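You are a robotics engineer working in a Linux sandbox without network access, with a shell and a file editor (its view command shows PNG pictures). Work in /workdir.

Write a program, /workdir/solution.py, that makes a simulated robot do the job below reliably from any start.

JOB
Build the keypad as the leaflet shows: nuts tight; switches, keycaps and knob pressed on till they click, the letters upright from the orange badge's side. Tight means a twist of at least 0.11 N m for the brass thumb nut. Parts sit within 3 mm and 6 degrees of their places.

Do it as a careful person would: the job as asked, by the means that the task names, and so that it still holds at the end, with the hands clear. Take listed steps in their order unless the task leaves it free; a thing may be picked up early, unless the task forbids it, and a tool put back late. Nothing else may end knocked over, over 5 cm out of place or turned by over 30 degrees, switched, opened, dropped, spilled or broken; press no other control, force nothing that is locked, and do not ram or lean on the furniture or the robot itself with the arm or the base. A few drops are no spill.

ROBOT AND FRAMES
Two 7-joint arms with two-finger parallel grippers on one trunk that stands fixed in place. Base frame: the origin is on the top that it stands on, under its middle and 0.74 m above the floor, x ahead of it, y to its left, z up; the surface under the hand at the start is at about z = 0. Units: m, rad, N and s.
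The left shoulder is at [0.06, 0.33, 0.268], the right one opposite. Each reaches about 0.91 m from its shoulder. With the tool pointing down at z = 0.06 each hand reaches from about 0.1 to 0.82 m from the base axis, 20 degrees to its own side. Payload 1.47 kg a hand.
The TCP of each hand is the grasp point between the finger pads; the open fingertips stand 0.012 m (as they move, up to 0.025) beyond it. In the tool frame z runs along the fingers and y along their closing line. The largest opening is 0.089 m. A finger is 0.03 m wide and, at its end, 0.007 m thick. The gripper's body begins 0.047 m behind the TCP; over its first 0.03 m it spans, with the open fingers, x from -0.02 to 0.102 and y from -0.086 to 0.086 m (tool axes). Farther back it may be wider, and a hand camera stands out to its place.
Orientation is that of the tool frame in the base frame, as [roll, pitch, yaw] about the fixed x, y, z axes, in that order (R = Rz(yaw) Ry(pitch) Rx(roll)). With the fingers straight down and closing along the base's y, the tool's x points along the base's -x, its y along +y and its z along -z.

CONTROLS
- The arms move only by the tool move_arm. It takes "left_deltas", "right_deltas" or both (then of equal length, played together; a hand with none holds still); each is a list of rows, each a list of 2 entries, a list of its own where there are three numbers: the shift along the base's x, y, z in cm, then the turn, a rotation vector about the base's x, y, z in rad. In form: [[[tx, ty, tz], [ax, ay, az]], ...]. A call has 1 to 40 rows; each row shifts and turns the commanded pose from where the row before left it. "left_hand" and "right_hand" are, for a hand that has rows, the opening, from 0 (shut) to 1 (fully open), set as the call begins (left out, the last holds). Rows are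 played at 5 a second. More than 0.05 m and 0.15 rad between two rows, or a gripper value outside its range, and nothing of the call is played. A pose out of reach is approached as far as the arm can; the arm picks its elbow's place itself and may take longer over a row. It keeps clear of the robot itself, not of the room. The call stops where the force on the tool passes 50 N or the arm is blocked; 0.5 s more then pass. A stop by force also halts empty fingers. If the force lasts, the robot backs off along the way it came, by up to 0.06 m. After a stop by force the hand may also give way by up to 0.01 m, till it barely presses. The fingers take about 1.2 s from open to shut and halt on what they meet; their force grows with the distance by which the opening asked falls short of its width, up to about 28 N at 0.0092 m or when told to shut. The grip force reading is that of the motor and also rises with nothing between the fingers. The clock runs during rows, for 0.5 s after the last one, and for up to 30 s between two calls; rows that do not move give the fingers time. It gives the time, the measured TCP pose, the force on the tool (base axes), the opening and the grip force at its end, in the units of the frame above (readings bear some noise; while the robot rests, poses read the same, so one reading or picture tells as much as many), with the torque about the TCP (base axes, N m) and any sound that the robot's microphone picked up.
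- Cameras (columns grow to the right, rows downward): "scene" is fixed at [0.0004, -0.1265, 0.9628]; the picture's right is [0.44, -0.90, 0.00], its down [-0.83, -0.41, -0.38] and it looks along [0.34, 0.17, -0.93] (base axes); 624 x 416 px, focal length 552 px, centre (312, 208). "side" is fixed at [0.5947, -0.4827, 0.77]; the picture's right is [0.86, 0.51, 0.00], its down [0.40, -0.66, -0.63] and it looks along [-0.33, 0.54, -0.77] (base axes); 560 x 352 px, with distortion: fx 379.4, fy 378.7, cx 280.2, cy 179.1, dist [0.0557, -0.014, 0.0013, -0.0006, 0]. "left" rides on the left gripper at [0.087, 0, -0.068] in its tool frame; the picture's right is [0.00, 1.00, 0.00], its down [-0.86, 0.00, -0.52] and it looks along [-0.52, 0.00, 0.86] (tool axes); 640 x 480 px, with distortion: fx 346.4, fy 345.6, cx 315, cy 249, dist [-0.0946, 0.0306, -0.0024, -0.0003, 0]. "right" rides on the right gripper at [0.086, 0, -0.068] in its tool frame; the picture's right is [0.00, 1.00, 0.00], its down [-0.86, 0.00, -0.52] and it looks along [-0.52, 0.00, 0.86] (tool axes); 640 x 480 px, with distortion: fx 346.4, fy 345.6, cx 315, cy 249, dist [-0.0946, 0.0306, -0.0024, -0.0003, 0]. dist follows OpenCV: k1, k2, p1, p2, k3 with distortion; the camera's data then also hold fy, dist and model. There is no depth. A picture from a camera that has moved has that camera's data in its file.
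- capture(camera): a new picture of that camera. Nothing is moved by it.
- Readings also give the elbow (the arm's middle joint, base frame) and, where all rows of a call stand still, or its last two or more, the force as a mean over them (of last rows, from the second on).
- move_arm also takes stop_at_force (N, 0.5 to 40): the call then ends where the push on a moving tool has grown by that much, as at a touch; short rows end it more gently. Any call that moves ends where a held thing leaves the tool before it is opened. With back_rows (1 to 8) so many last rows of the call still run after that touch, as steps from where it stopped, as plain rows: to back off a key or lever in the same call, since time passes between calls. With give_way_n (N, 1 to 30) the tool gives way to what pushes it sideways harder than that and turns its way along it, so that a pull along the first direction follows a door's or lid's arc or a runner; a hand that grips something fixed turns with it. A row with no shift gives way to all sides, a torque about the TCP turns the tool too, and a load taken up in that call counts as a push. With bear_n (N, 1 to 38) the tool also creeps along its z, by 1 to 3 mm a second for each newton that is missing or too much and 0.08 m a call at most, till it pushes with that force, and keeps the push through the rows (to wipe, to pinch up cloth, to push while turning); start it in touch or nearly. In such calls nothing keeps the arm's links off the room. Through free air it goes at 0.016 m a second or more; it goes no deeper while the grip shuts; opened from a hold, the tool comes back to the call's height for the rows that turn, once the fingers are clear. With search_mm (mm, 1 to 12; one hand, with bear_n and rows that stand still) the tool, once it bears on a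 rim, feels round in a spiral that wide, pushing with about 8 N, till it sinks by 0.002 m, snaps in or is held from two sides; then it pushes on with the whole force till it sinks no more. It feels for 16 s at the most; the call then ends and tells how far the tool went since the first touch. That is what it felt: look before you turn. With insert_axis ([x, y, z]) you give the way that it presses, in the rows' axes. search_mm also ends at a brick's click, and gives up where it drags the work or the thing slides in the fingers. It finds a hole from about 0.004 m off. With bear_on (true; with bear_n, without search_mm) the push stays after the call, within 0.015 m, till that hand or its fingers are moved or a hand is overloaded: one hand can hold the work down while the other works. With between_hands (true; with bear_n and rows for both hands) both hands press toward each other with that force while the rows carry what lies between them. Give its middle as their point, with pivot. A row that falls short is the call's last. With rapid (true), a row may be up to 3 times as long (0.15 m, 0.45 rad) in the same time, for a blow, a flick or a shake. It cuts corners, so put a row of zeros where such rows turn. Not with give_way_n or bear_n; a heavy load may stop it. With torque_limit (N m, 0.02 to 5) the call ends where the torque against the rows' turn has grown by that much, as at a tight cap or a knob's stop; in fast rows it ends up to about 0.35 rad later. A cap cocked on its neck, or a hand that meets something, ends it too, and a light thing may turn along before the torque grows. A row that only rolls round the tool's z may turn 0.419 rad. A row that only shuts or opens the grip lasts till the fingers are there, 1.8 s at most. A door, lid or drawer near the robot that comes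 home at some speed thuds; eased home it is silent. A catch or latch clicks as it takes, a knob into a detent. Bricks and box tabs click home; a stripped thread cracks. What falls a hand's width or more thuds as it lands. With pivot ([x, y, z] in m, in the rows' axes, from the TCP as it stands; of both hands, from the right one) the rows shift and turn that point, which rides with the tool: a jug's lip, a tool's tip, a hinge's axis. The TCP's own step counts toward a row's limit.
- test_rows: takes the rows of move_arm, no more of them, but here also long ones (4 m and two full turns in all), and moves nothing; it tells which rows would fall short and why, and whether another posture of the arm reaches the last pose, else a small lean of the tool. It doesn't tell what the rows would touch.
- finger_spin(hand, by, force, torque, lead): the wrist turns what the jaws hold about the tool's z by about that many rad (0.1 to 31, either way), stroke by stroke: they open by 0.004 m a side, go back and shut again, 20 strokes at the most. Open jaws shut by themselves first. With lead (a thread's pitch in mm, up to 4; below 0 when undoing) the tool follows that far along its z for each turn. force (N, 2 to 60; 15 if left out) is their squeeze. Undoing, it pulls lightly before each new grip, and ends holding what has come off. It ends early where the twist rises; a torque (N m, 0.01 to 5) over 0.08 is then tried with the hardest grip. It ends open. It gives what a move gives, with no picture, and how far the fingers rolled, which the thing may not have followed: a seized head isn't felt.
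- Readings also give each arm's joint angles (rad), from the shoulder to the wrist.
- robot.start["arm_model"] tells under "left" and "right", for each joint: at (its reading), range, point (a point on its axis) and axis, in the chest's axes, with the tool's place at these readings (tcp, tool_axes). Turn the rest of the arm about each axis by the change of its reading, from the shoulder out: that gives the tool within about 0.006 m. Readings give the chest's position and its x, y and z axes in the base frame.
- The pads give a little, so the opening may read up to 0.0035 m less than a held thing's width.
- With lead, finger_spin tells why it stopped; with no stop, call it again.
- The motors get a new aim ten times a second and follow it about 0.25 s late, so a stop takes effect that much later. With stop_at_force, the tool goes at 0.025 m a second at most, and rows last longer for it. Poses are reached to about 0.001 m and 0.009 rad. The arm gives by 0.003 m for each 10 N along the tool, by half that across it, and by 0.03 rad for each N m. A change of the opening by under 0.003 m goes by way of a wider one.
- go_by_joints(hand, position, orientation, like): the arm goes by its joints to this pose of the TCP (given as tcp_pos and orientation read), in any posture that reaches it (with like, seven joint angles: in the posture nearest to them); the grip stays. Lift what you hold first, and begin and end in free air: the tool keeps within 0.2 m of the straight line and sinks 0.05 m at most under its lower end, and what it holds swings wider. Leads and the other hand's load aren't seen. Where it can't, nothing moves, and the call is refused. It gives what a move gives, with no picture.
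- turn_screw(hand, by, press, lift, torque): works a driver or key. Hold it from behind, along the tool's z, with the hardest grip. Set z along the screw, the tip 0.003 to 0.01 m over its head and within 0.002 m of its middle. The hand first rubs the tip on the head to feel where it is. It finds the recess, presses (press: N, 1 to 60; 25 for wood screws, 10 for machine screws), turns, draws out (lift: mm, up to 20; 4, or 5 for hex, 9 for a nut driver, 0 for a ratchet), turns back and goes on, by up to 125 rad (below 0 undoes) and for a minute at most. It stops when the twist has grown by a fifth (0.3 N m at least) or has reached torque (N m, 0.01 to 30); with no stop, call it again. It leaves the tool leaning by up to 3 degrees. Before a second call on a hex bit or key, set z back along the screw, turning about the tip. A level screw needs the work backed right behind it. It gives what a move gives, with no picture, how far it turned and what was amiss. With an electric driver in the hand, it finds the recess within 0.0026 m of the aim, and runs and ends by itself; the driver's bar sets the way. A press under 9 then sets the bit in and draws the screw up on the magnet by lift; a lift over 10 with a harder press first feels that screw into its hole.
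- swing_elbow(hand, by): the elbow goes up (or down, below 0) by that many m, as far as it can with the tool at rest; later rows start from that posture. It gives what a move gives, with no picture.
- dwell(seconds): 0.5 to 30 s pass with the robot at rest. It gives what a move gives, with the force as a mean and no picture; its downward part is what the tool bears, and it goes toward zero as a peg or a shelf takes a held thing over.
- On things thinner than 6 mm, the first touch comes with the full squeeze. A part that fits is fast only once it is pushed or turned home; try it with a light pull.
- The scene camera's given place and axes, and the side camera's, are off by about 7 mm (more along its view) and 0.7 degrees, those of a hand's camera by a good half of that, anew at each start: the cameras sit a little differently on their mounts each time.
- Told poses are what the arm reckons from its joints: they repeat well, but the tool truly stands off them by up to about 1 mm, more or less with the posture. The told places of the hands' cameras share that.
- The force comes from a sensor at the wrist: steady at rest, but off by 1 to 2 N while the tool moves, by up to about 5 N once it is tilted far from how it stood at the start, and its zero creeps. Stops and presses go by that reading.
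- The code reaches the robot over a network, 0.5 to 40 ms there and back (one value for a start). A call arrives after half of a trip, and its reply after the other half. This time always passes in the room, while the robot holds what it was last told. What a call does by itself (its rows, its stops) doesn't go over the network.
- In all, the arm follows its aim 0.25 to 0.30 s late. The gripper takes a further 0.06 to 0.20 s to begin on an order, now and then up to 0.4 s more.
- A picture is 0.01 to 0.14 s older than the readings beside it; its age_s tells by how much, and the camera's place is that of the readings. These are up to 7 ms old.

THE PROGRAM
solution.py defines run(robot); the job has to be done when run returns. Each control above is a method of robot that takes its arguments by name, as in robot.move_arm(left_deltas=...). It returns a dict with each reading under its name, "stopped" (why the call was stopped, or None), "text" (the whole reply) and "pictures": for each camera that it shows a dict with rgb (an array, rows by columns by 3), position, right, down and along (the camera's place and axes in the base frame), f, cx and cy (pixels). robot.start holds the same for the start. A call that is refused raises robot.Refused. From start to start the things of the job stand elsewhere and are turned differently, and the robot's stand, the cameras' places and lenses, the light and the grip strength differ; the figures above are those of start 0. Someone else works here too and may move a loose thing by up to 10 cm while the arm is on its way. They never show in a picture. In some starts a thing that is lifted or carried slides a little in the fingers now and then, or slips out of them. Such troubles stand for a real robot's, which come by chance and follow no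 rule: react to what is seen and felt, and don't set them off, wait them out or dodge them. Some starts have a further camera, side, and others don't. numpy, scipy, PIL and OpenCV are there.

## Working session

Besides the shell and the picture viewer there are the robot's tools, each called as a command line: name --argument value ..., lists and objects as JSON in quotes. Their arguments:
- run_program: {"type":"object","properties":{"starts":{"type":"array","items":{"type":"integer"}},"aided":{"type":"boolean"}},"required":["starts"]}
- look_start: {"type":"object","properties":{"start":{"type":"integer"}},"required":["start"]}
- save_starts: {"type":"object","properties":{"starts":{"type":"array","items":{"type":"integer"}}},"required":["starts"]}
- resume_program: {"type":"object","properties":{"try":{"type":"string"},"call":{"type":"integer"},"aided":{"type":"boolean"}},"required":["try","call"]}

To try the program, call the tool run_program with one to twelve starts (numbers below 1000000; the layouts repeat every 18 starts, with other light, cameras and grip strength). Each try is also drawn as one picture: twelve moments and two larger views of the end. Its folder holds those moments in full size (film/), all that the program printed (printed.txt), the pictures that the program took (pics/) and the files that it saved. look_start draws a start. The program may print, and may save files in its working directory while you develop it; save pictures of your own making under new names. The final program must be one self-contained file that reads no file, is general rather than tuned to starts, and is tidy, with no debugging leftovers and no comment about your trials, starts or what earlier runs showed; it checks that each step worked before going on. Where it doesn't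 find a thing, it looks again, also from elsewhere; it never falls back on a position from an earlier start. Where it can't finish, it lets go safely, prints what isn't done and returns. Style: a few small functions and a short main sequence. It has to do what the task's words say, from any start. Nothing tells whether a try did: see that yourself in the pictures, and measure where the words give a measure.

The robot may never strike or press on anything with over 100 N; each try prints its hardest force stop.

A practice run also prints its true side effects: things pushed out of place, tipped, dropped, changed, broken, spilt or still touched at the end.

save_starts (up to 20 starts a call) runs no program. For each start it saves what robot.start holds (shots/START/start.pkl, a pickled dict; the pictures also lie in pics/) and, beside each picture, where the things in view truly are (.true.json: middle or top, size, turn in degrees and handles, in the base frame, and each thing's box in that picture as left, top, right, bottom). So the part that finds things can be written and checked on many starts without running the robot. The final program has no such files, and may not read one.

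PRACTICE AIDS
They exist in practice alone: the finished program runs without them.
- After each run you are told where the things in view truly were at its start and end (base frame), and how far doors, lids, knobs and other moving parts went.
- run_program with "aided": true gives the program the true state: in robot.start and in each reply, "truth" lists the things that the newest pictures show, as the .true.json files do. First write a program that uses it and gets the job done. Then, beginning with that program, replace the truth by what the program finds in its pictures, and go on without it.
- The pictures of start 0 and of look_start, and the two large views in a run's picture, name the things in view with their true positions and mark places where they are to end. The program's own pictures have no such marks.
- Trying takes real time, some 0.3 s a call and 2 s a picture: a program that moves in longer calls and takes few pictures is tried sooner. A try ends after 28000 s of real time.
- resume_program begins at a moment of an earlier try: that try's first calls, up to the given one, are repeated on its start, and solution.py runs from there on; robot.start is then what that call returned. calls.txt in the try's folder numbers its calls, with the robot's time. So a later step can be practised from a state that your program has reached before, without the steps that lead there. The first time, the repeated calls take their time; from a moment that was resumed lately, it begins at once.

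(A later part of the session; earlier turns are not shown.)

run_program --starts '[270,271,272,275,276,278,279,280,281,282,284,287]'

```text
start 270: the program ran to its end; ended at 980 s after 449 calls; force stops 0; side effects: none; picture: runs/047_start270/film.png
truly, at the start (base frame, m): keypad base middle [0.315, 0.05, 0.022], turned -90.0 degrees; foam strip middle [0.413, 0.12, 0.019], turned -90.0 degrees; keypad circuit board middle [0.234, -0.191, 0.018], turned 1.0 degrees; switch plate middle [0.335, 0.288, 0.02], turned 0.0 degrees; brass thumb nut middle [0.419, -0.02, 0.014], turned -96.0 degrees; brass thumb nut middle [0.263, 0.384, 0.006], turned 135.0 degrees; key switch middle [0.234, 0.054, 0.016], turned 123.0 degrees; key switch middle [0.269, 0.065, 0.016], turned 92.0 degrees; key switch middle [0.261, -0.139, 0.016], turned -160.0 degrees; key switch middle [0.397, -0.17, 0.016], turned 176.0 degrees; key switch middle [0.348, -0.081, 0.016], turned -16.0 degrees; red keycap middle [0.128, 0.092, 0.006], turned 30.0 degrees; green keycap middle [0.49, -0.207, 0.006], turned 161.0 degrees; yellow keycap middle [0.168, 0.017, 0.006], turned -139.0 degrees; blue keycap middle [0.237, -0.011, 0.014], turned -90.0 degrees; white keycap middle [0.21, -0.142, 0.014], turned 117.0 degrees
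truly, at the end (base frame, m): keypad base middle [0.314, 0.051, 0.022], turned -91.0 degrees; foam strip middle [0.314, 0.051, 0.021], turned -91.0 degrees; keypad circuit board middle [0.314, 0.051, 0.033], turned -91.0 degrees; switch plate middle [0.314, 0.051, 0.027], turned -91.0 degrees; brass thumb nut middle [0.322, 0.138, 0.035], turned -73.0 degrees; brass thumb nut middle [0.319, -0.036, 0.035], turned 174.0 degrees; key switch middle [0.315, 0.088, 0.033], turned -1.0 degrees; key switch middle [0.315, 0.109, 0.033], turned 179.0 degrees; key switch middle [0.314, 0.046, 0.033], turned -91.0 degrees; key switch middle [0.313, 0.025, 0.033], turned 179.0 degrees; key switch middle [0.314, 0.067, 0.033], turned 179.0 degrees; red keycap middle [0.315, 0.109, 0.043], turned -91.0 degrees; green keycap middle [0.315, 0.088, 0.043], turned -91.0 degrees; yellow keycap middle [0.314, 0.067, 0.043], turned -91.0 degrees; blue keycap middle [0.314, 0.046, 0.043], turned -91.0 degrees; white keycap middle [0.313, 0.025, 0.043], turned -92.0 degrees
The keypad is built.

start 271: the program ran to its end; ended at 1308 s after 608 calls; force stops 0; side effects: none; picture: runs/047_start271/film.png
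truly, at the start (base frame, m): keypad base middle [0.271, -0.022, 0.022], turned -159.0 degrees; foam strip middle [0.413, 0.12, 0.019], turned -90.0 degrees; keypad circuit board middle [0.413, -0.1, 0.027], turned -90.0 degrees; switch plate middle [0.335, 0.288, 0.02], turned 0.0 degrees; brass thumb nut middle [0.147, 0.194, 0.006], turned 110.0 degrees; brass thumb nut middle [0.235, 0.215, 0.014], turned 73.0 degrees; key switch middle [0.18, 0.274, 0.007], turned 159.0 degrees; key switch middle [0.135, 0.081, 0.008], turned -162.0 degrees; key switch middle [0.151, 0.352, 0.008], turned 106.0 degrees; key switch middle [0.255, -0.3, 0.008], turned 19.0 degrees; key switch middle [0.324, -0.159, 0.016], turned 18.0 degrees; red keycap middle [0.193, -0.157, 0.011], turned 125.0 degrees; green keycap middle [0.259, 0.077, 0.014], turned -16.0 degrees; yellow keycap middle [0.132, -0.19, 0.006], turned -134.0 degrees; blue keycap middle [0.256, -0.212, 0.014], turned -123.0 degrees; white keycap middle [0.294, -0.294, 0.006], turned 95.0 degrees
truly, at the end (base frame, m): keypad base middle [0.331, -0.001, 0.022], turned -90.0 degrees; foam strip middle [0.33, -0.001, 0.021], turned -90.0 degrees; keypad circuit board middle [0.331, -0.001, 0.033], turned -90.0 degrees; switch plate middle [0.331, -0.001, 0.027], turned -90.0 degrees; brass thumb nut middle [0.337, -0.088, 0.035], turned 101.0 degrees; brass thumb nut middle [0.338, 0.086, 0.035], turned 156.0 degrees; key switch middle [0.331, 0.015, 0.033], turned 90.0 degrees; key switch middle [0.331, 0.057, 0.033], turned 180.0 degrees; key switch middle [0.331, -0.027, 0.033], turned 179.0 degrees; key switch middle [0.331, -0.006, 0.033], turned 180.0 degrees; key switch middle [0.331, 0.036, 0.033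], turned 89.0 degrees; red keycap middle [0.331, 0.057, 0.043], turned -91.0 degrees; green keycap middle [0.331, 0.036, 0.043], turned -91.0 degrees; yellow keycap middle [0.331, 0.015, 0.043], turned -90.0 degrees; blue keycap middle [0.331, -0.006, 0.043], turned -91.0 degrees; white keycap middle [0.331, -0.027, 0.043], turned -91.0 degrees
Setback: the nut no longer lies as it did.
Setback: the nut is not where it was seen.
Setback: the fingers do not get down to the switch.
Setback: the fingers do not get down to the switch.
The keypad is built.

start 272: the program ran to its end; ended at 1146 s after 545 calls; force stops 0; side effects: none; picture: runs/047_start272/film.png
truly, at the start (base frame, m): keypad base middle [0.315, 0.05, 0.022], turned -90.0 degrees; foam strip middle [0.413, 0.12, 0.019], turned -90.0 degrees; keypad circuit board middle [0.347, -0.11, 0.018], turned 3.0 degrees; switch plate middle [0.335, 0.288, 0.02], turned 0.0 degrees; brass thumb nut middle [0.193, -0.087, 0.008], turned -83.0 degrees; brass thumb nut middle [0.166, 0.045, 0.006], turned -21.0 degrees; key switch middle [0.205, 0.358, 0.008], turned -32.0 degrees; key switch middle [0.451, 0.372, 0.008], turned 69.0 degrees; key switch middle [0.256, -0.197, 0.016], turned -149.0 degrees; key switch middle [0.166, -0.243, 0.008], turned 25.0 degrees; key switch middle [0.169, 0.22, 0.008], turned -117.0 degrees; red keycap middle [0.15, -0.102, 0.006], turned -124.0 degrees; green keycap middle [0.271, -0.158, 0.014], turned 122.0 degrees; yellow keycap middle [0.185, -0.009, 0.006], turned 106.0 degrees; blue keycap middle [0.122, 0.195, 0.006], turned 47.0 degrees; white keycap middle [0.206, 0.058, 0.014], turned 58.0 degrees
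truly, at the end (base frame, m): keypad base middle [0.315, 0.051, 0.022], turned -90.0 degrees; foam strip middle [0.315, 0.052, 0.021], turned -90.0 degrees; keypad circuit board middle [0.315, 0.051, 0.033], turned -90.0 degrees; switch plate middle [0.315, 0.051, 0.027], turned -90.0 degrees; brass thumb nut middle [0.322, -0.036, 0.035], turned -92.0 degrees; brass thumb nut middle [0.322, 0.138, 0.035], turned -14.0 degrees; key switch middle [0.315, 0.067, 0.033], turned 0.0 degrees; key switch middle [0.315, 0.025, 0.033], turned -89.0 degrees; key switch middle [0.315, 0.088, 0.033], turned 90.0 degrees; key switch middle [0.315, 0.046, 0.033], turned 0.0 degrees; key switch middle [0.315, 0.109, 0.033], turned -90.0 degrees; red keycap middle [0.315, 0.109, 0.043], turned -89.0 degrees; green keycap middle [0.315, 0.088, 0.043], turned -91.0 degrees; yellow keycap middle [0.315, 0.067, 0.043], turned -90.0 degrees; blue keycap middle [0.315, 0.046, 0.043], turned -90.0 degrees; white keycap middle [0.315, 0.025, 0.043], turned -90.0 degrees
The keypad is built.

start 275: the program ran to its end; ended at 1423 s after 677 calls; force stops 0; side effects: none; picture: runs/047_start275/film.png
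truly, at the start (base frame, m): keypad base middle [0.1, -0.155, 0.018], turned 113.0 degrees; foam strip middle [0.363, -0.03, 0.019], turned -90.0 degrees; keypad circuit board middle [0.291, -0.338, 0.018], turned 3.0 degrees; switch plate middle [0.285, 0.138, 0.02], turned 0.0 degrees; brass thumb nut middle [0.088, -0.024, 0.006], turned 95.0 degrees; brass thumb nut middle [0.262, -0.015, 0.014], turned -74.0 degrees; key switch middle [0.142, 0.052, 0.012], turned 137.0 degrees; key switch middle [0.281, 0.19, 0.008], turned 69.0 degrees; key switch middle [0.302, -0.194, 0.016], turned -106.0 degrees; key switch middle [0.102, 0.058, 0.008], turned 39.0 degrees; key switch middle [0.266, -0.052, 0.016], turned -59.0 degrees; red keycap middle [0.149, -0.451, 0.006], turned 23.0 degrees; green keycap middle [0.243, -0.09, 0.014], turned 43.0 degrees; yellow keycap middle [0.282, -0.371, 0.014], turned -19.0 degrees; blue keycap middle [0.221, 0.001, 0.014], turned 159.0 degrees; white keycap middle [0.269, -0.141, 0.014], turned -149.0 degrees
truly, at the end (base frame, m): keypad base middle [0.29, -0.009, 0.022], turned 89.0 degrees; foam strip middle [0.29, -0.008, 0.021], turned 89.0 degrees; keypad circuit board middle [0.29, -0.008, 0.033], turned 89.0 degrees; switch plate middle [0.29, -0.008, 0.027], turned 89.0 degrees; brass thumb nut middle [0.284, 0.078, 0.035], turned 98.0 degrees; brass thumb nut middle [0.282, -0.096, 0.035], turned -70.0 degrees; key switch middle [0.29, -0.024, 0.033], turned 180.0 degrees; key switch middle [0.29, -0.003, 0.033], turned 89.0 degrees; key switch middle [0.29, -0.045, 0.033], turned 89.0 degrees; key switch middle [0.29, 0.018, 0.033], turned 89.0 degrees; key switch middle [0.289, -0.066, 0.033], turned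 0.0 degrees; red keycap middle [0.289, -0.066, 0.043], turned 89.0 degrees; green keycap middle [0.29, -0.045, 0.043], turned 89.0 degrees; yellow keycap middle [0.29, -0.024, 0.043], turned 89.0 degrees; blue keycap middle [0.29, -0.003, 0.043], turned 90.0 degrees; white keycap middle [0.29, 0.018, 0.043], turned 90.0 degrees
Setback: the switch is not where it was seen.
Setback: the switch no longer lies as it did.
Setback: keycaps not seen to sit home: red.
The keypad is built.

start 276: the program ran to its end; ended at 1094 s after 497 calls; force stops 0; side effects: none; picture: runs/047_start276/film.png
truly, at the start (base frame, m): keypad base middle [0.315, -0.05, 0.022], turned -90.0 degrees; foam strip middle [0.413, 0.02, 0.019], turned -90.0 degrees; keypad circuit board middle [0.281, -0.336, 0.017], turned -40.0 degrees; switch plate middle [0.335, 0.188, 0.02], turned 0.0 degrees; brass thumb nut middle [0.195, 0.242, 0.006], turned -123.0 degrees; brass thumb nut middle [0.172, -0.054, 0.006], turned -144.0 degrees; key switch middle [0.271, 0.074, 0.016], turned 144.0 degrees; key switch middle [0.138, 0.03, 0.008], turned -9.0 degrees; key switch middle [0.077, 0.093, 0.008], turned -139.0 degrees; key switch middle [0.213, -0.191, 0.016], turned 98.0 degrees; key switch middle [0.189, -0.103, 0.008], turned 19.0 degrees; red keycap middle [0.291, -0.216, 0.014], turned -25.0 degrees; green keycap middle [0.366, -0.119, 0.014], turned -173.0 degrees; yellow keycap middle [0.376, -0.166, 0.014], turned -104.0 degrees; blue keycap middle [0.123, -0.034, 0.006], turned -104.0 degrees; white keycap middle [0.232, -0.112, 0.014], turned -171.0 degrees
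truly, at the end (base frame, m): keypad base middle [0.316, -0.049, 0.022], turned -90.0 degrees; foam strip middle [0.316, -0.049, 0.021], turned -90.0 degrees; keypad circuit board middle [0.317, -0.049, 0.033], turned -90.0 degrees; switch plate middle [0.317, -0.049, 0.027], turned -90.0 degrees; brass thumb nut middle [0.324, -0.136, 0.035], turned -119.0 degrees; brass thumb nut middle [0.323, 0.038, 0.035], turned -101.0 degrees; key switch middle [0.316, 0.009, 0.033], turned -180.0 degrees; key switch middle [0.317, -0.054, 0.033], turned 180.0 degrees; key switch middle [0.317, -0.075, 0.033], turned 180.0 degrees; key switch middle [0.317, -0.033, 0.033], turned -180.0 degrees; key switch middle [0.316, -0.012, 0.033], turned 0.0 degrees; red keycap middle [0.316, 0.009, 0.043], turned -90.0 degrees; green keycap middle [0.316, -0.012, 0.043], turned -89.0 degrees; yellow keycap middle [0.317, -0.033, 0.043], turned -90.0 degrees; blue keycap middle [0.317, -0.054, 0.043], turned -90.0 degrees; white keycap middle [0.317, -0.075, 0.043], turned -90.0 degrees
The keypad is built.

start 278: the program ran to its end; ended at 1193 s after 550 calls; force stops 0; side effects: none; picture: runs/047_start278/film.png
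truly, at the start (base frame, m): keypad base middle [0.265, 0.0, 0.022], turned -90.0 degrees; foam strip middle [0.363, 0.07, 0.019], turned -90.0 degrees; keypad circuit board middle [0.363, -0.15, 0.027], turned -90.0 degrees; switch plate middle [0.285, 0.238, 0.02], turned 0.0 degrees; brass thumb nut middle [0.319, -0.018, 0.014], turned -88.0 degrees; brass thumb nut middle [0.183, -0.069, 0.014], turned 7.0 degrees; key switch middle [0.139, -0.038, 0.009], turned 49.0 degrees; key switch middle [0.051, -0.161, 0.008], turned -47.0 degrees; key switch middle [0.106, 0.001, 0.008], turned -48.0 degrees; key switch middle [0.19, -0.134, 0.016], turned 132.0 degrees; key switch middle [0.135, 0.164, 0.007], turned 92.0 degrees; red keycap middle [0.202, 0.075, 0.014], turned 16.0 degrees; green keycap middle [0.161, -0.244, 0.014], turned -163.0 degrees; yellow keycap middle [0.074, -0.2, 0.006], turned 134.0 degrees; blue keycap middle [0.305, -0.141, 0.014], turned 30.0 degrees; white keycap middle [0.109, 0.052, 0.006], turned 126.0 degrees
truly, at the end (base frame, m): keypad base middle [0.264, 0.003, 0.022], turned -92.0 degrees; foam strip middle [0.265, 0.003, 0.021], turned -92.0 degrees; keypad circuit board middle [0.265, 0.003, 0.033], turned -92.0 degrees; switch plate middle [0.265, 0.003, 0.027], turned -92.0 degrees; brass thumb nut middle [0.274, 0.09, 0.035], turned 122.0 degrees; brass thumb nut middle [0.269, -0.084, 0.035], turned 15.0 degrees; key switch middle [0.266, 0.061, 0.033], turned 89.0 degrees; key switch middle [0.264, -0.023, 0.033], turned 89.0 degrees; key switch middle [0.266, 0.04, 0.033], turned 179.0 degrees; key switch middle [0.265, 0.019, 0.033], turned -1.0 degrees; key switch middle [0.265, -0.002, 0.033], turned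 178.0 degrees; red keycap middle [0.266, 0.061, 0.043], turned -91.0 degrees; green keycap middle [0.266, 0.04, 0.043], turned -91.0 degrees; yellow keycap middle [0.265, 0.019, 0.043], turned -92.0 degrees; blue keycap middle [0.265, -0.002, 0.043], turned -91.0 degrees; white keycap middle [0.264, -0.023, 0.043], turned -92.0 degrees
The keypad is built.

start 279: the program ran to its end; ended at 1226 s after 605 calls; force stops 0; side effects: none; picture: runs/047_start279/film.png
truly, at the start (base frame, m): keypad base middle [0.341, 0.135, 0.022], turned -97.0 degrees; foam strip middle [0.413, 0.12, 0.019], turned -90.0 degrees; keypad circuit board middle [0.413, -0.1, 0.027], turned -90.0 degrees; switch plate middle [0.335, 0.288, 0.02], turned 0.0 degrees; brass thumb nut middle [0.201, 0.094, 0.014], turned 172.0 degrees; brass thumb nut middle [0.234, -0.061, 0.014], turned -126.0 degrees; key switch middle [0.281, 0.355, 0.007], turned -36.0 degrees; key switch middle [0.278, 0.224, 0.016], turned -133.0 degrees; key switch middle [0.331, -0.205, 0.016], turned 107.0 degrees; key switch middle [0.088, 0.096, 0.008], turned 79.0 degrees; key switch middle [0.248, -0.186, 0.016], turned -88.0 degrees; red keycap middle [0.21, -0.104, 0.014], turned 54.0 degrees; green keycap middle [0.157, 0.245, 0.006], turned -11.0 degrees; yellow keycap middle [0.499, -0.217, 0.006], turned -80.0 degrees; blue keycap middle [0.346, -0.113, 0.014], turned 170.0 degrees; white keycap middle [0.312, -0.258, 0.006], turned 67.0 degrees
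truly, at the end (base frame, m): keypad base middle [0.34, 0.137, 0.022], turned -97.0 degrees; foam strip middle [0.339, 0.137, 0.021], turned -97.0 degrees; keypad circuit board middle [0.34, 0.137, 0.033], turned -97.0 degrees; switch plate middle [0.34, 0.136, 0.027], turned -97.0 degrees; brass thumb nut middle [0.357, 0.222, 0.035], turned -166.0 degrees; brass thumb nut middle [0.336, 0.05, 0.035], turned -103.0 degrees; key switch middle [0.345, 0.173, 0.033], turned -7.0 degrees; key switch middle [0.347, 0.194, 0.033], turned -97.0 degrees; key switch middle [0.337, 0.111, 0.033], turned -98.0 degrees; key switch middle [0.342, 0.152, 0.033], turned -6.0 degrees; key switch middle [0.339, 0.131, 0.033], turned -7.0 degrees; red keycap middle [0.347, 0.194, 0.043], turned -97.0 degrees; green keycap middle [0.345, 0.173, 0.043], turned -97.0 degrees; yellow keycap middle [0.342, 0.152, 0.043], turned -97.0 degrees; blue keycap middle [0.339, 0.131, 0.043], turned -97.0 degrees; white keycap middle [0.337, 0.111, 0.043], turned -97.0 degrees
Setback: the circuit does not seem to sit in its place.
Setback: the switch is not where it was seen.
Setback: the switch came loose again.
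Setback: the switch came loose again.
The keypad is built.

start 280: the program ran to its end; ended at 1176 s after 543 calls; force stops 0; side effects: none; picture: runs/047_start280/film.png
truly, at the start (base frame, m): keypad base middle [0.271, -0.024, 0.021], turned 12.0 degrees; foam strip middle [0.413, -0.03, 0.019], turned -90.0 degrees; keypad circuit board middle [0.234, -0.373, 0.018], turned -145.0 degrees; switch plate middle [0.335, 0.138, 0.02], turned 0.0 degrees; brass thumb nut middle [0.176, 0.161, 0.006], turned -74.0 degrees; brass thumb nut middle [0.067, 0.081, 0.006], turned -78.0 degrees; key switch middle [0.36, 0.191, 0.009], turned 63.0 degrees; key switch middle [0.213, -0.218, 0.016], turned 174.0 degrees; key switch middle [0.409, 0.275, 0.008], turned 40.0 degrees; key switch middle [0.178, 0.086, 0.007], turned 172.0 degrees; key switch middle [0.09, -0.021, 0.008], turned -172.0 degrees; red keycap middle [0.217, -0.437, 0.006], turned 111.0 degrees; green keycap middle [0.463, -0.437, 0.006], turned 38.0 degrees; yellow keycap middle [0.336, -0.151, 0.014], turned -120.0 degrees; blue keycap middle [0.365, -0.277, 0.014], turned -175.0 degrees; white keycap middle [0.14, -0.01, 0.006], turned -158.0 degrees
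truly, at the end (base frame, m): keypad base middle [0.3, -0.009, 0.022], turned 58.0 degrees; foam strip middle [0.3, -0.009, 0.021], turned 58.0 degrees; keypad circuit board middle [0.3, -0.009, 0.033], turned 59.0 degrees; switch plate middle [0.3, -0.009, 0.027], turned 59.0 degrees; brass thumb nut middle [0.34, 0.069, 0.035], turned -48.0 degrees; brass thumb nut middle [0.249, -0.079, 0.035], turned -60.0 degrees; key switch middle [0.303, -0.005, 0.033], turned -121.0 degrees; key switch middle [0.27, -0.059, 0.033], turned -122.0 degrees; key switch middle [0.314, 0.013, 0.033], turned -31.0 degrees; key switch middle [0.281, -0.041, 0.033], turned -121.0 degrees; key switch middle [0.292, -0.023, 0.033], turned -31.0 degrees; red keycap middle [0.27, -0.059, 0.043], turned 59.0 degrees; green keycap middle [0.281, -0.041, 0.043], turned 58.0 degrees; yellow keycap middle [0.292, -0.023, 0.043], turned 58.0 degrees; blue keycap middle [0.303, -0.005, 0.043], turned 58.0 degrees; white keycap middle [0.314, 0.013, 0.043], turned 58.0 degrees
The keypad is built.

start 281: the program ran to its end; ended at 1241 s after 581 calls; force stops 0; side effects: none; picture: runs/047_start281/film.png
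truly, at the start (base frame, m): keypad base middle [0.296, -0.101, 0.022], turned 88.0 degrees; foam strip middle [0.413, 0.02, 0.019], turned -90.0 degrees; keypad circuit board middle [0.38, -0.248, 0.023], turned -92.0 degrees; switch plate middle [0.335, 0.188, 0.02], turned 0.0 degrees; brass thumb nut middle [0.363, -0.081, 0.014], turned -14.0 degrees; brass thumb nut middle [0.101, -0.021, 0.006], turned 79.0 degrees; key switch middle [0.231, -0.16, 0.016], turned 36.0 degrees; key switch middle [0.223, 0.0, 0.016], turned 92.0 degrees; key switch middle [0.179, 0.045, 0.007], turned -1.0 degrees; key switch middle [0.212, -0.255, 0.016], turned 162.0 degrees; key switch middle [0.154, -0.011, 0.008], turned 124.0 degrees; red keycap middle [0.34, -0.344, 0.006], turned -126.0 degrees; green keycap middle [0.166, -0.132, 0.006], turned 19.0 degrees; yellow keycap middle [0.233, -0.292, 0.014], turned 137.0 degrees; blue keycap middle [0.29, -0.32, 0.014], turned 137.0 degrees; white keycap middle [0.125, -0.142, 0.006], turned -28.0 degrees
truly, at the end (base frame, m): keypad base middle [0.295, -0.103, 0.022], turned 88.0 degrees; foam strip middle [0.295, -0.104, 0.021], turned 88.0 degrees; keypad circuit board middle [0.295, -0.104, 0.033], turned 88.0 degrees; switch plate middle [0.295, -0.104, 0.027], turned 88.0 degrees; brass thumb nut middle [0.285, -0.19, 0.035], turned -6.0 degrees; brass thumb nut middle [0.291, -0.016, 0.035], turned 102.0 degrees; key switch middle [0.293, -0.162, 0.033], turned 88.0 degrees; key switch middle [0.294, -0.141, 0.033], turned -92.0 degrees; key switch middle [0.296, -0.078, 0.033], turned -2.0 degrees; key switch middle [0.294, -0.12, 0.033], turned -92.0 degrees; key switch middle [0.295, -0.099, 0.033],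 turned 88.0 degrees; red keycap middle [0.293, -0.162, 0.043], turned 88.0 degrees; green keycap middle [0.294, -0.141, 0.043], turned 88.0 degrees; yellow keycap middle [0.294, -0.12, 0.043], turned 87.0 degrees; blue keycap middle [0.295, -0.099, 0.043], turned 87.0 degrees; white keycap middle [0.296, -0.078, 0.043], turned 88.0 degrees
Setback: the white no longer lies as it did.
Setback: the white is not where it was seen.
The keypad is built.

start 282: the program ran to its end; ended at 1311 s after 629 calls; force stops 0; side effects: none; picture: runs/047_start282/film.png
truly, at the start (base frame, m): keypad base middle [0.265, 0.0, 0.022], turned -90.0 degrees; foam strip middle [0.363, 0.07, 0.019], turned -90.0 degrees; keypad circuit board middle [0.317, -0.299, 0.015], turned -166.0 degrees; switch plate middle [0.285, 0.238, 0.02], turned 0.0 degrees; brass thumb nut middle [0.072, 0.009, 0.006], turned 180.0 degrees; brass thumb nut middle [0.387, -0.083, 0.014], turned -103.0 degrees; key switch middle [0.113, -0.029, 0.008], turned 142.0 degrees; key switch middle [0.203, 0.011, 0.016], turned -61.0 degrees; key switch middle [0.099, 0.214, 0.008], turned 0.0 degrees; key switch middle [0.126, -0.162, 0.007], turned -81.0 degrees; key switch middle [0.311, -0.193, 0.016], turned 37.0 degrees; red keycap middle [0.212, -0.191, 0.014], turned -7.0 degrees; green keycap middle [0.118, 0.054, 0.006], turned -70.0 degrees; yellow keycap middle [0.292, -0.136, 0.014], turned 128.0 degrees; blue keycap middle [0.071, -0.257, 0.006], turned -113.0 degrees; white keycap middle [0.119, 0.102, 0.006], turned -98.0 degrees
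truly, at the end (base frame, m): keypad base middle [0.266, 0.002, 0.022], turned -90.0 degrees; foam strip middle [0.266, 0.002, 0.021], turned -91.0 degrees; keypad circuit board middle [0.266, 0.002, 0.033], turned -91.0 degrees; switch plate middle [0.266, 0.002, 0.027], turned -91.0 degrees; brass thumb nut middle [0.272, -0.086, 0.035], turned -138.0 degrees; brass thumb nut middle [0.273, 0.088, 0.035], turned 11.0 degrees; key switch middle [0.267, 0.039, 0.033], turned 0.0 degrees; key switch middle [0.267, 0.06, 0.033], turned -91.0 degrees; key switch middle [0.266, -0.024, 0.033], turned 89.0 degrees; key switch middle [0.266, -0.003, 0.033], turned -91.0 degrees; key switch middle [0.266, 0.018, 0.033], turned -90.0 degrees; red keycap middle [0.267, 0.06, 0.043], turned -91.0 degrees; green keycap middle [0.267, 0.039, 0.043], turned -91.0 degrees; yellow keycap middle [0.266, 0.018, 0.043], turned -91.0 degrees; blue keycap middle [0.266, -0.003, 0.043], turned -91.0 degrees; white keycap middle [0.266, -0.024, 0.043], turned -91.0 degrees
Setback: the plate has slipped in the fingers.
The keypad is built.

start 284: the program ran to its end; ended at 1107 s after 528 calls; force stops 0; side effects: none; picture: runs/047_start284/film.png
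truly, at the start (base frame, m): keypad base middle [0.265, -0.132, 0.022], turned -91.0 degrees; foam strip middle [0.363, 0.07, 0.019], turned -90.0 degrees; keypad circuit board middle [0.363, -0.15, 0.027], turned -90.0 degrees; switch plate middle [0.285, 0.238, 0.02], turned 0.0 degrees; brass thumb nut middle [0.162, 0.26, 0.014], turned 170.0 degrees; brass thumb nut middle [0.054, 0.172, 0.006], turned 11.0 degrees; key switch middle [0.213, -0.057, 0.016], turned -180.0 degrees; key switch middle [0.256, 0.151, 0.016], turned 100.0 degrees; key switch middle [0.111, -0.042, 0.008], turned -101.0 degrees; key switch middle [0.117, 0.012, 0.008], turned -60.0 degrees; key switch middle [0.173, 0.195, 0.016], turned 18.0 degrees; red keycap middle [0.107, -0.102, 0.006], turned 30.0 degrees; green keycap middle [0.303, 0.086, 0.014], turned -84.0 degrees; yellow keycap middle [0.439, -0.288, 0.006], turned -139.0 degrees; blue keycap middle [0.179, -0.215, 0.014], turned -114.0 degrees; white keycap middle [0.268, -0.327, 0.006], turned 36.0 degrees
truly, at the end (base frame, m): keypad base middle [0.265, -0.132, 0.022], turned -91.0 degrees; foam strip middle [0.265, -0.131, 0.021], turned -91.0 degrees; keypad circuit board middle [0.265, -0.131, 0.033], turned -91.0 degrees; switch plate middle [0.265, -0.132, 0.027], turned -91.0 degrees; brass thumb nut middle [0.27, -0.219, 0.035], turned 159.0 degrees; brass thumb nut middle [0.273, -0.045, 0.035], turned -8.0 degrees; key switch middle [0.266, -0.074, 0.033], turned 180.0 degrees; key switch middle [0.265, -0.137, 0.033], turned 179.0 degrees; key switch middle [0.266, -0.095, 0.033], turned 179.0 degrees; key switch middle [0.265, -0.116, 0.033], turned 179.0 degrees; key switch middle [0.265, -0.158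, 0.033], turned 179.0 degrees; red keycap middle [0.266, -0.074, 0.043], turned -91.0 degrees; green keycap middle [0.266, -0.095, 0.043], turned -91.0 degrees; yellow keycap middle [0.265, -0.116, 0.043], turned -91.0 degrees; blue keycap middle [0.265, -0.137, 0.043], turned -91.0 degrees; white keycap middle [0.265, -0.158, 0.043], turned -92.0 degrees
Setback: the nut is not where it was seen.
The keypad is built.

start 287: the program ran to its end; ended at 1357 s after 663 calls; force stops 0; side effects: none; picture: runs/047_start287/film.png
truly, at the start (base frame, m): keypad base middle [0.265, 0.0, 0.022], turned -90.0 degrees; foam strip middle [0.363, 0.07, 0.019], turned -90.0 degrees; keypad circuit board middle [0.344, -0.134, 0.026], turned -90.0 degrees; switch plate middle [0.285, 0.238, 0.02], turned 0.0 degrees; brass thumb nut middle [0.156, 0.357, 0.006], turned 138.0 degrees; brass thumb nut middle [0.122, -0.007, 0.006], turned 6.0 degrees; key switch middle [0.21, 0.157, 0.016], turned -94.0 degrees; key switch middle [0.212, -0.056, 0.016], turned -173.0 degrees; key switch middle [0.169, -0.26, 0.016], turned -18.0 degrees; key switch middle [0.102, -0.095, 0.008], turned 60.0 degrees; key switch middle [0.446, -0.236, 0.008], turned 67.0 degrees; red keycap middle [0.356, -0.356, 0.006], turned 57.0 degrees; green keycap middle [0.207, 0.042, 0.014], turned 49.0 degrees; yellow keycap middle [0.06, -0.117, 0.006], turned -41.0 degrees; blue keycap middle [0.144, 0.123, 0.012], turned -122.0 degrees; white keycap middle [0.391, -0.311, 0.006], turned -71.0 degrees
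truly, at the end (base frame, m): keypad base middle [0.262, 0.0, 0.022], turned -92.0 degrees; foam strip middle [0.262, 0.0, 0.021], turned -92.0 degrees; keypad circuit board middle [0.262, 0.0, 0.033], turned -92.0 degrees; switch plate middle [0.262, 0.0, 0.027], turned -92.0 degrees; brass thumb nut middle [0.266, -0.087, 0.035], turned -138.0 degrees; brass thumb nut middle [0.271, 0.087, 0.035], turned 30.0 degrees; key switch middle [0.264, 0.058, 0.033], turned -92.0 degrees; key switch middle [0.263, 0.037, 0.033], turned -1.0 degrees; key switch middle [0.262, -0.005, 0.033], turned 88.0 degrees; key switch middle [0.262, 0.016, 0.033], turned -2.0 degrees; key switch middle [0.261, -0.026, 0.033], turned 178.0 degrees; red keycap middle [0.264, 0.058, 0.043], turned -91.0 degrees; green keycap middle [0.263, 0.037, 0.043], turned -92.0 degrees; yellow keycap middle [0.262, 0.016, 0.043], turned -92.0 degrees; blue keycap middle [0.262, -0.005, 0.043], turned -92.0 degrees; white keycap middle [0.261, -0.026, 0.043], turned -92.0 degrees
Setback: the yellow is not where it was seen.
Setback: the part is stuck.
Setback: the white has slipped out of the fingers.
The keypad is built.
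```

```bash
cd /workdir; cmp solution.py old/solution_047_clean.py && echo same; ls runs/047_start287 runs/047_start287/film; ls runs/047_start287/pics | tail -6; tail -12 runs/047_start287/calls.txt | cut -c1-200
```

```text
same
runs/047_start287:
calls.txt
film
film.png
pics
printed.txt
solution.py

runs/047_start287/film:
00_0s.png
01_35s.png
02_66s.png
03_102s.png
04_131s.png
05_185s.png
06_361s.png
07_585s.png
08_724s.png
09_994s.png
10_1164s.png
11_1357s.png
701_right.json
701_right.png
710_right.json
710_right.png
712_right.json
712_right.png
651 1333.5 s move_arm
652 1336.5 s move_arm
653 1339.7 s move_arm
654 1341.1 s move_arm
655 1343.7 s move_arm
656 1345.2 s move_arm
657 1346.3 s go_by_joints
658 1346.3 s capture
659 1349.6 s go_by_joints
660 1349.6 s capture
661 1356.2 s go_by_joints
662 1357.0 s go_by_joints
```

View /workdir/runs/047_start287/film.png

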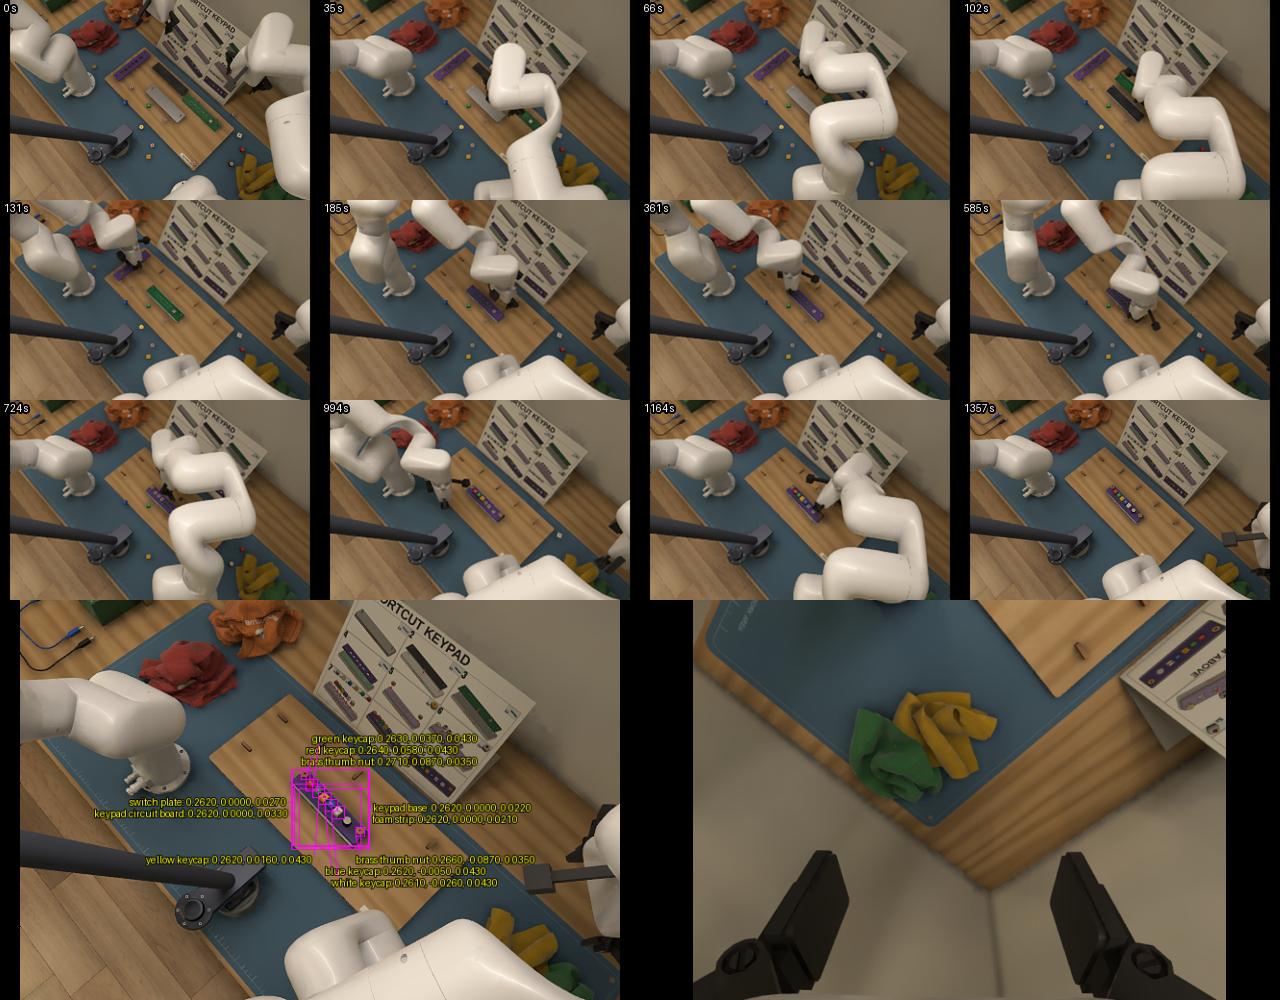

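```bash
cd /workdir; python3 - <<'EOF'
import glob,cv2,numpy as np
ims=[]
for d in sorted(glob.glob('runs/047_start*')):
    f=sorted(glob.glob(d+'/pics/*.png'),key=lambda p:int(p.split('/')[-1].split('_')[0]))[-1]
    im=cv2.imread(f)[30:450,60:580].copy(); cv2.putText(im,d[-3:],(5,30),0,1,(255,255,255),2); ims.append(cv2.resize(im,(468,378)))
cv2.imwrite('tmp/final047.png',np.vstack([np.hstack(ims[i:i+4]) for i in (0,4,8)]))
EOF
```

```text
(no output)
```

View /workdir/tmp/final047.png

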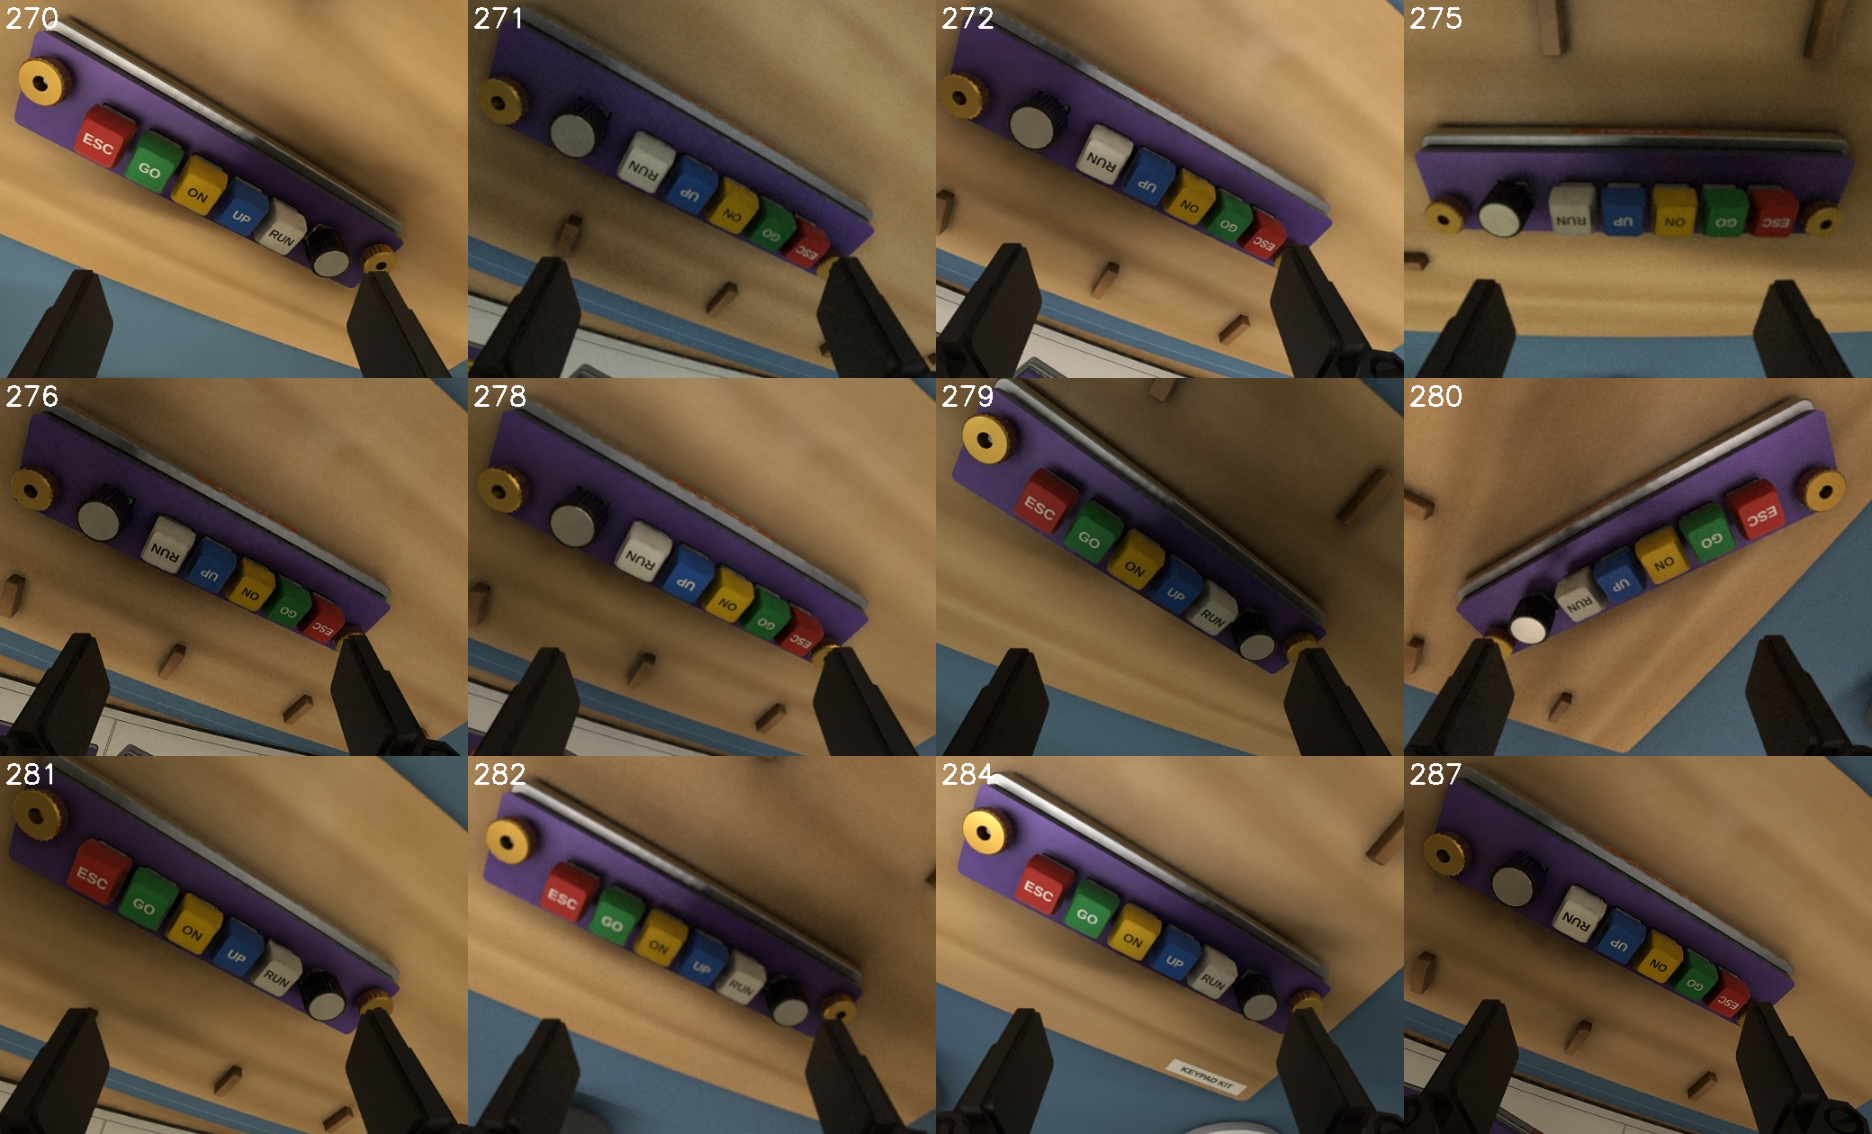

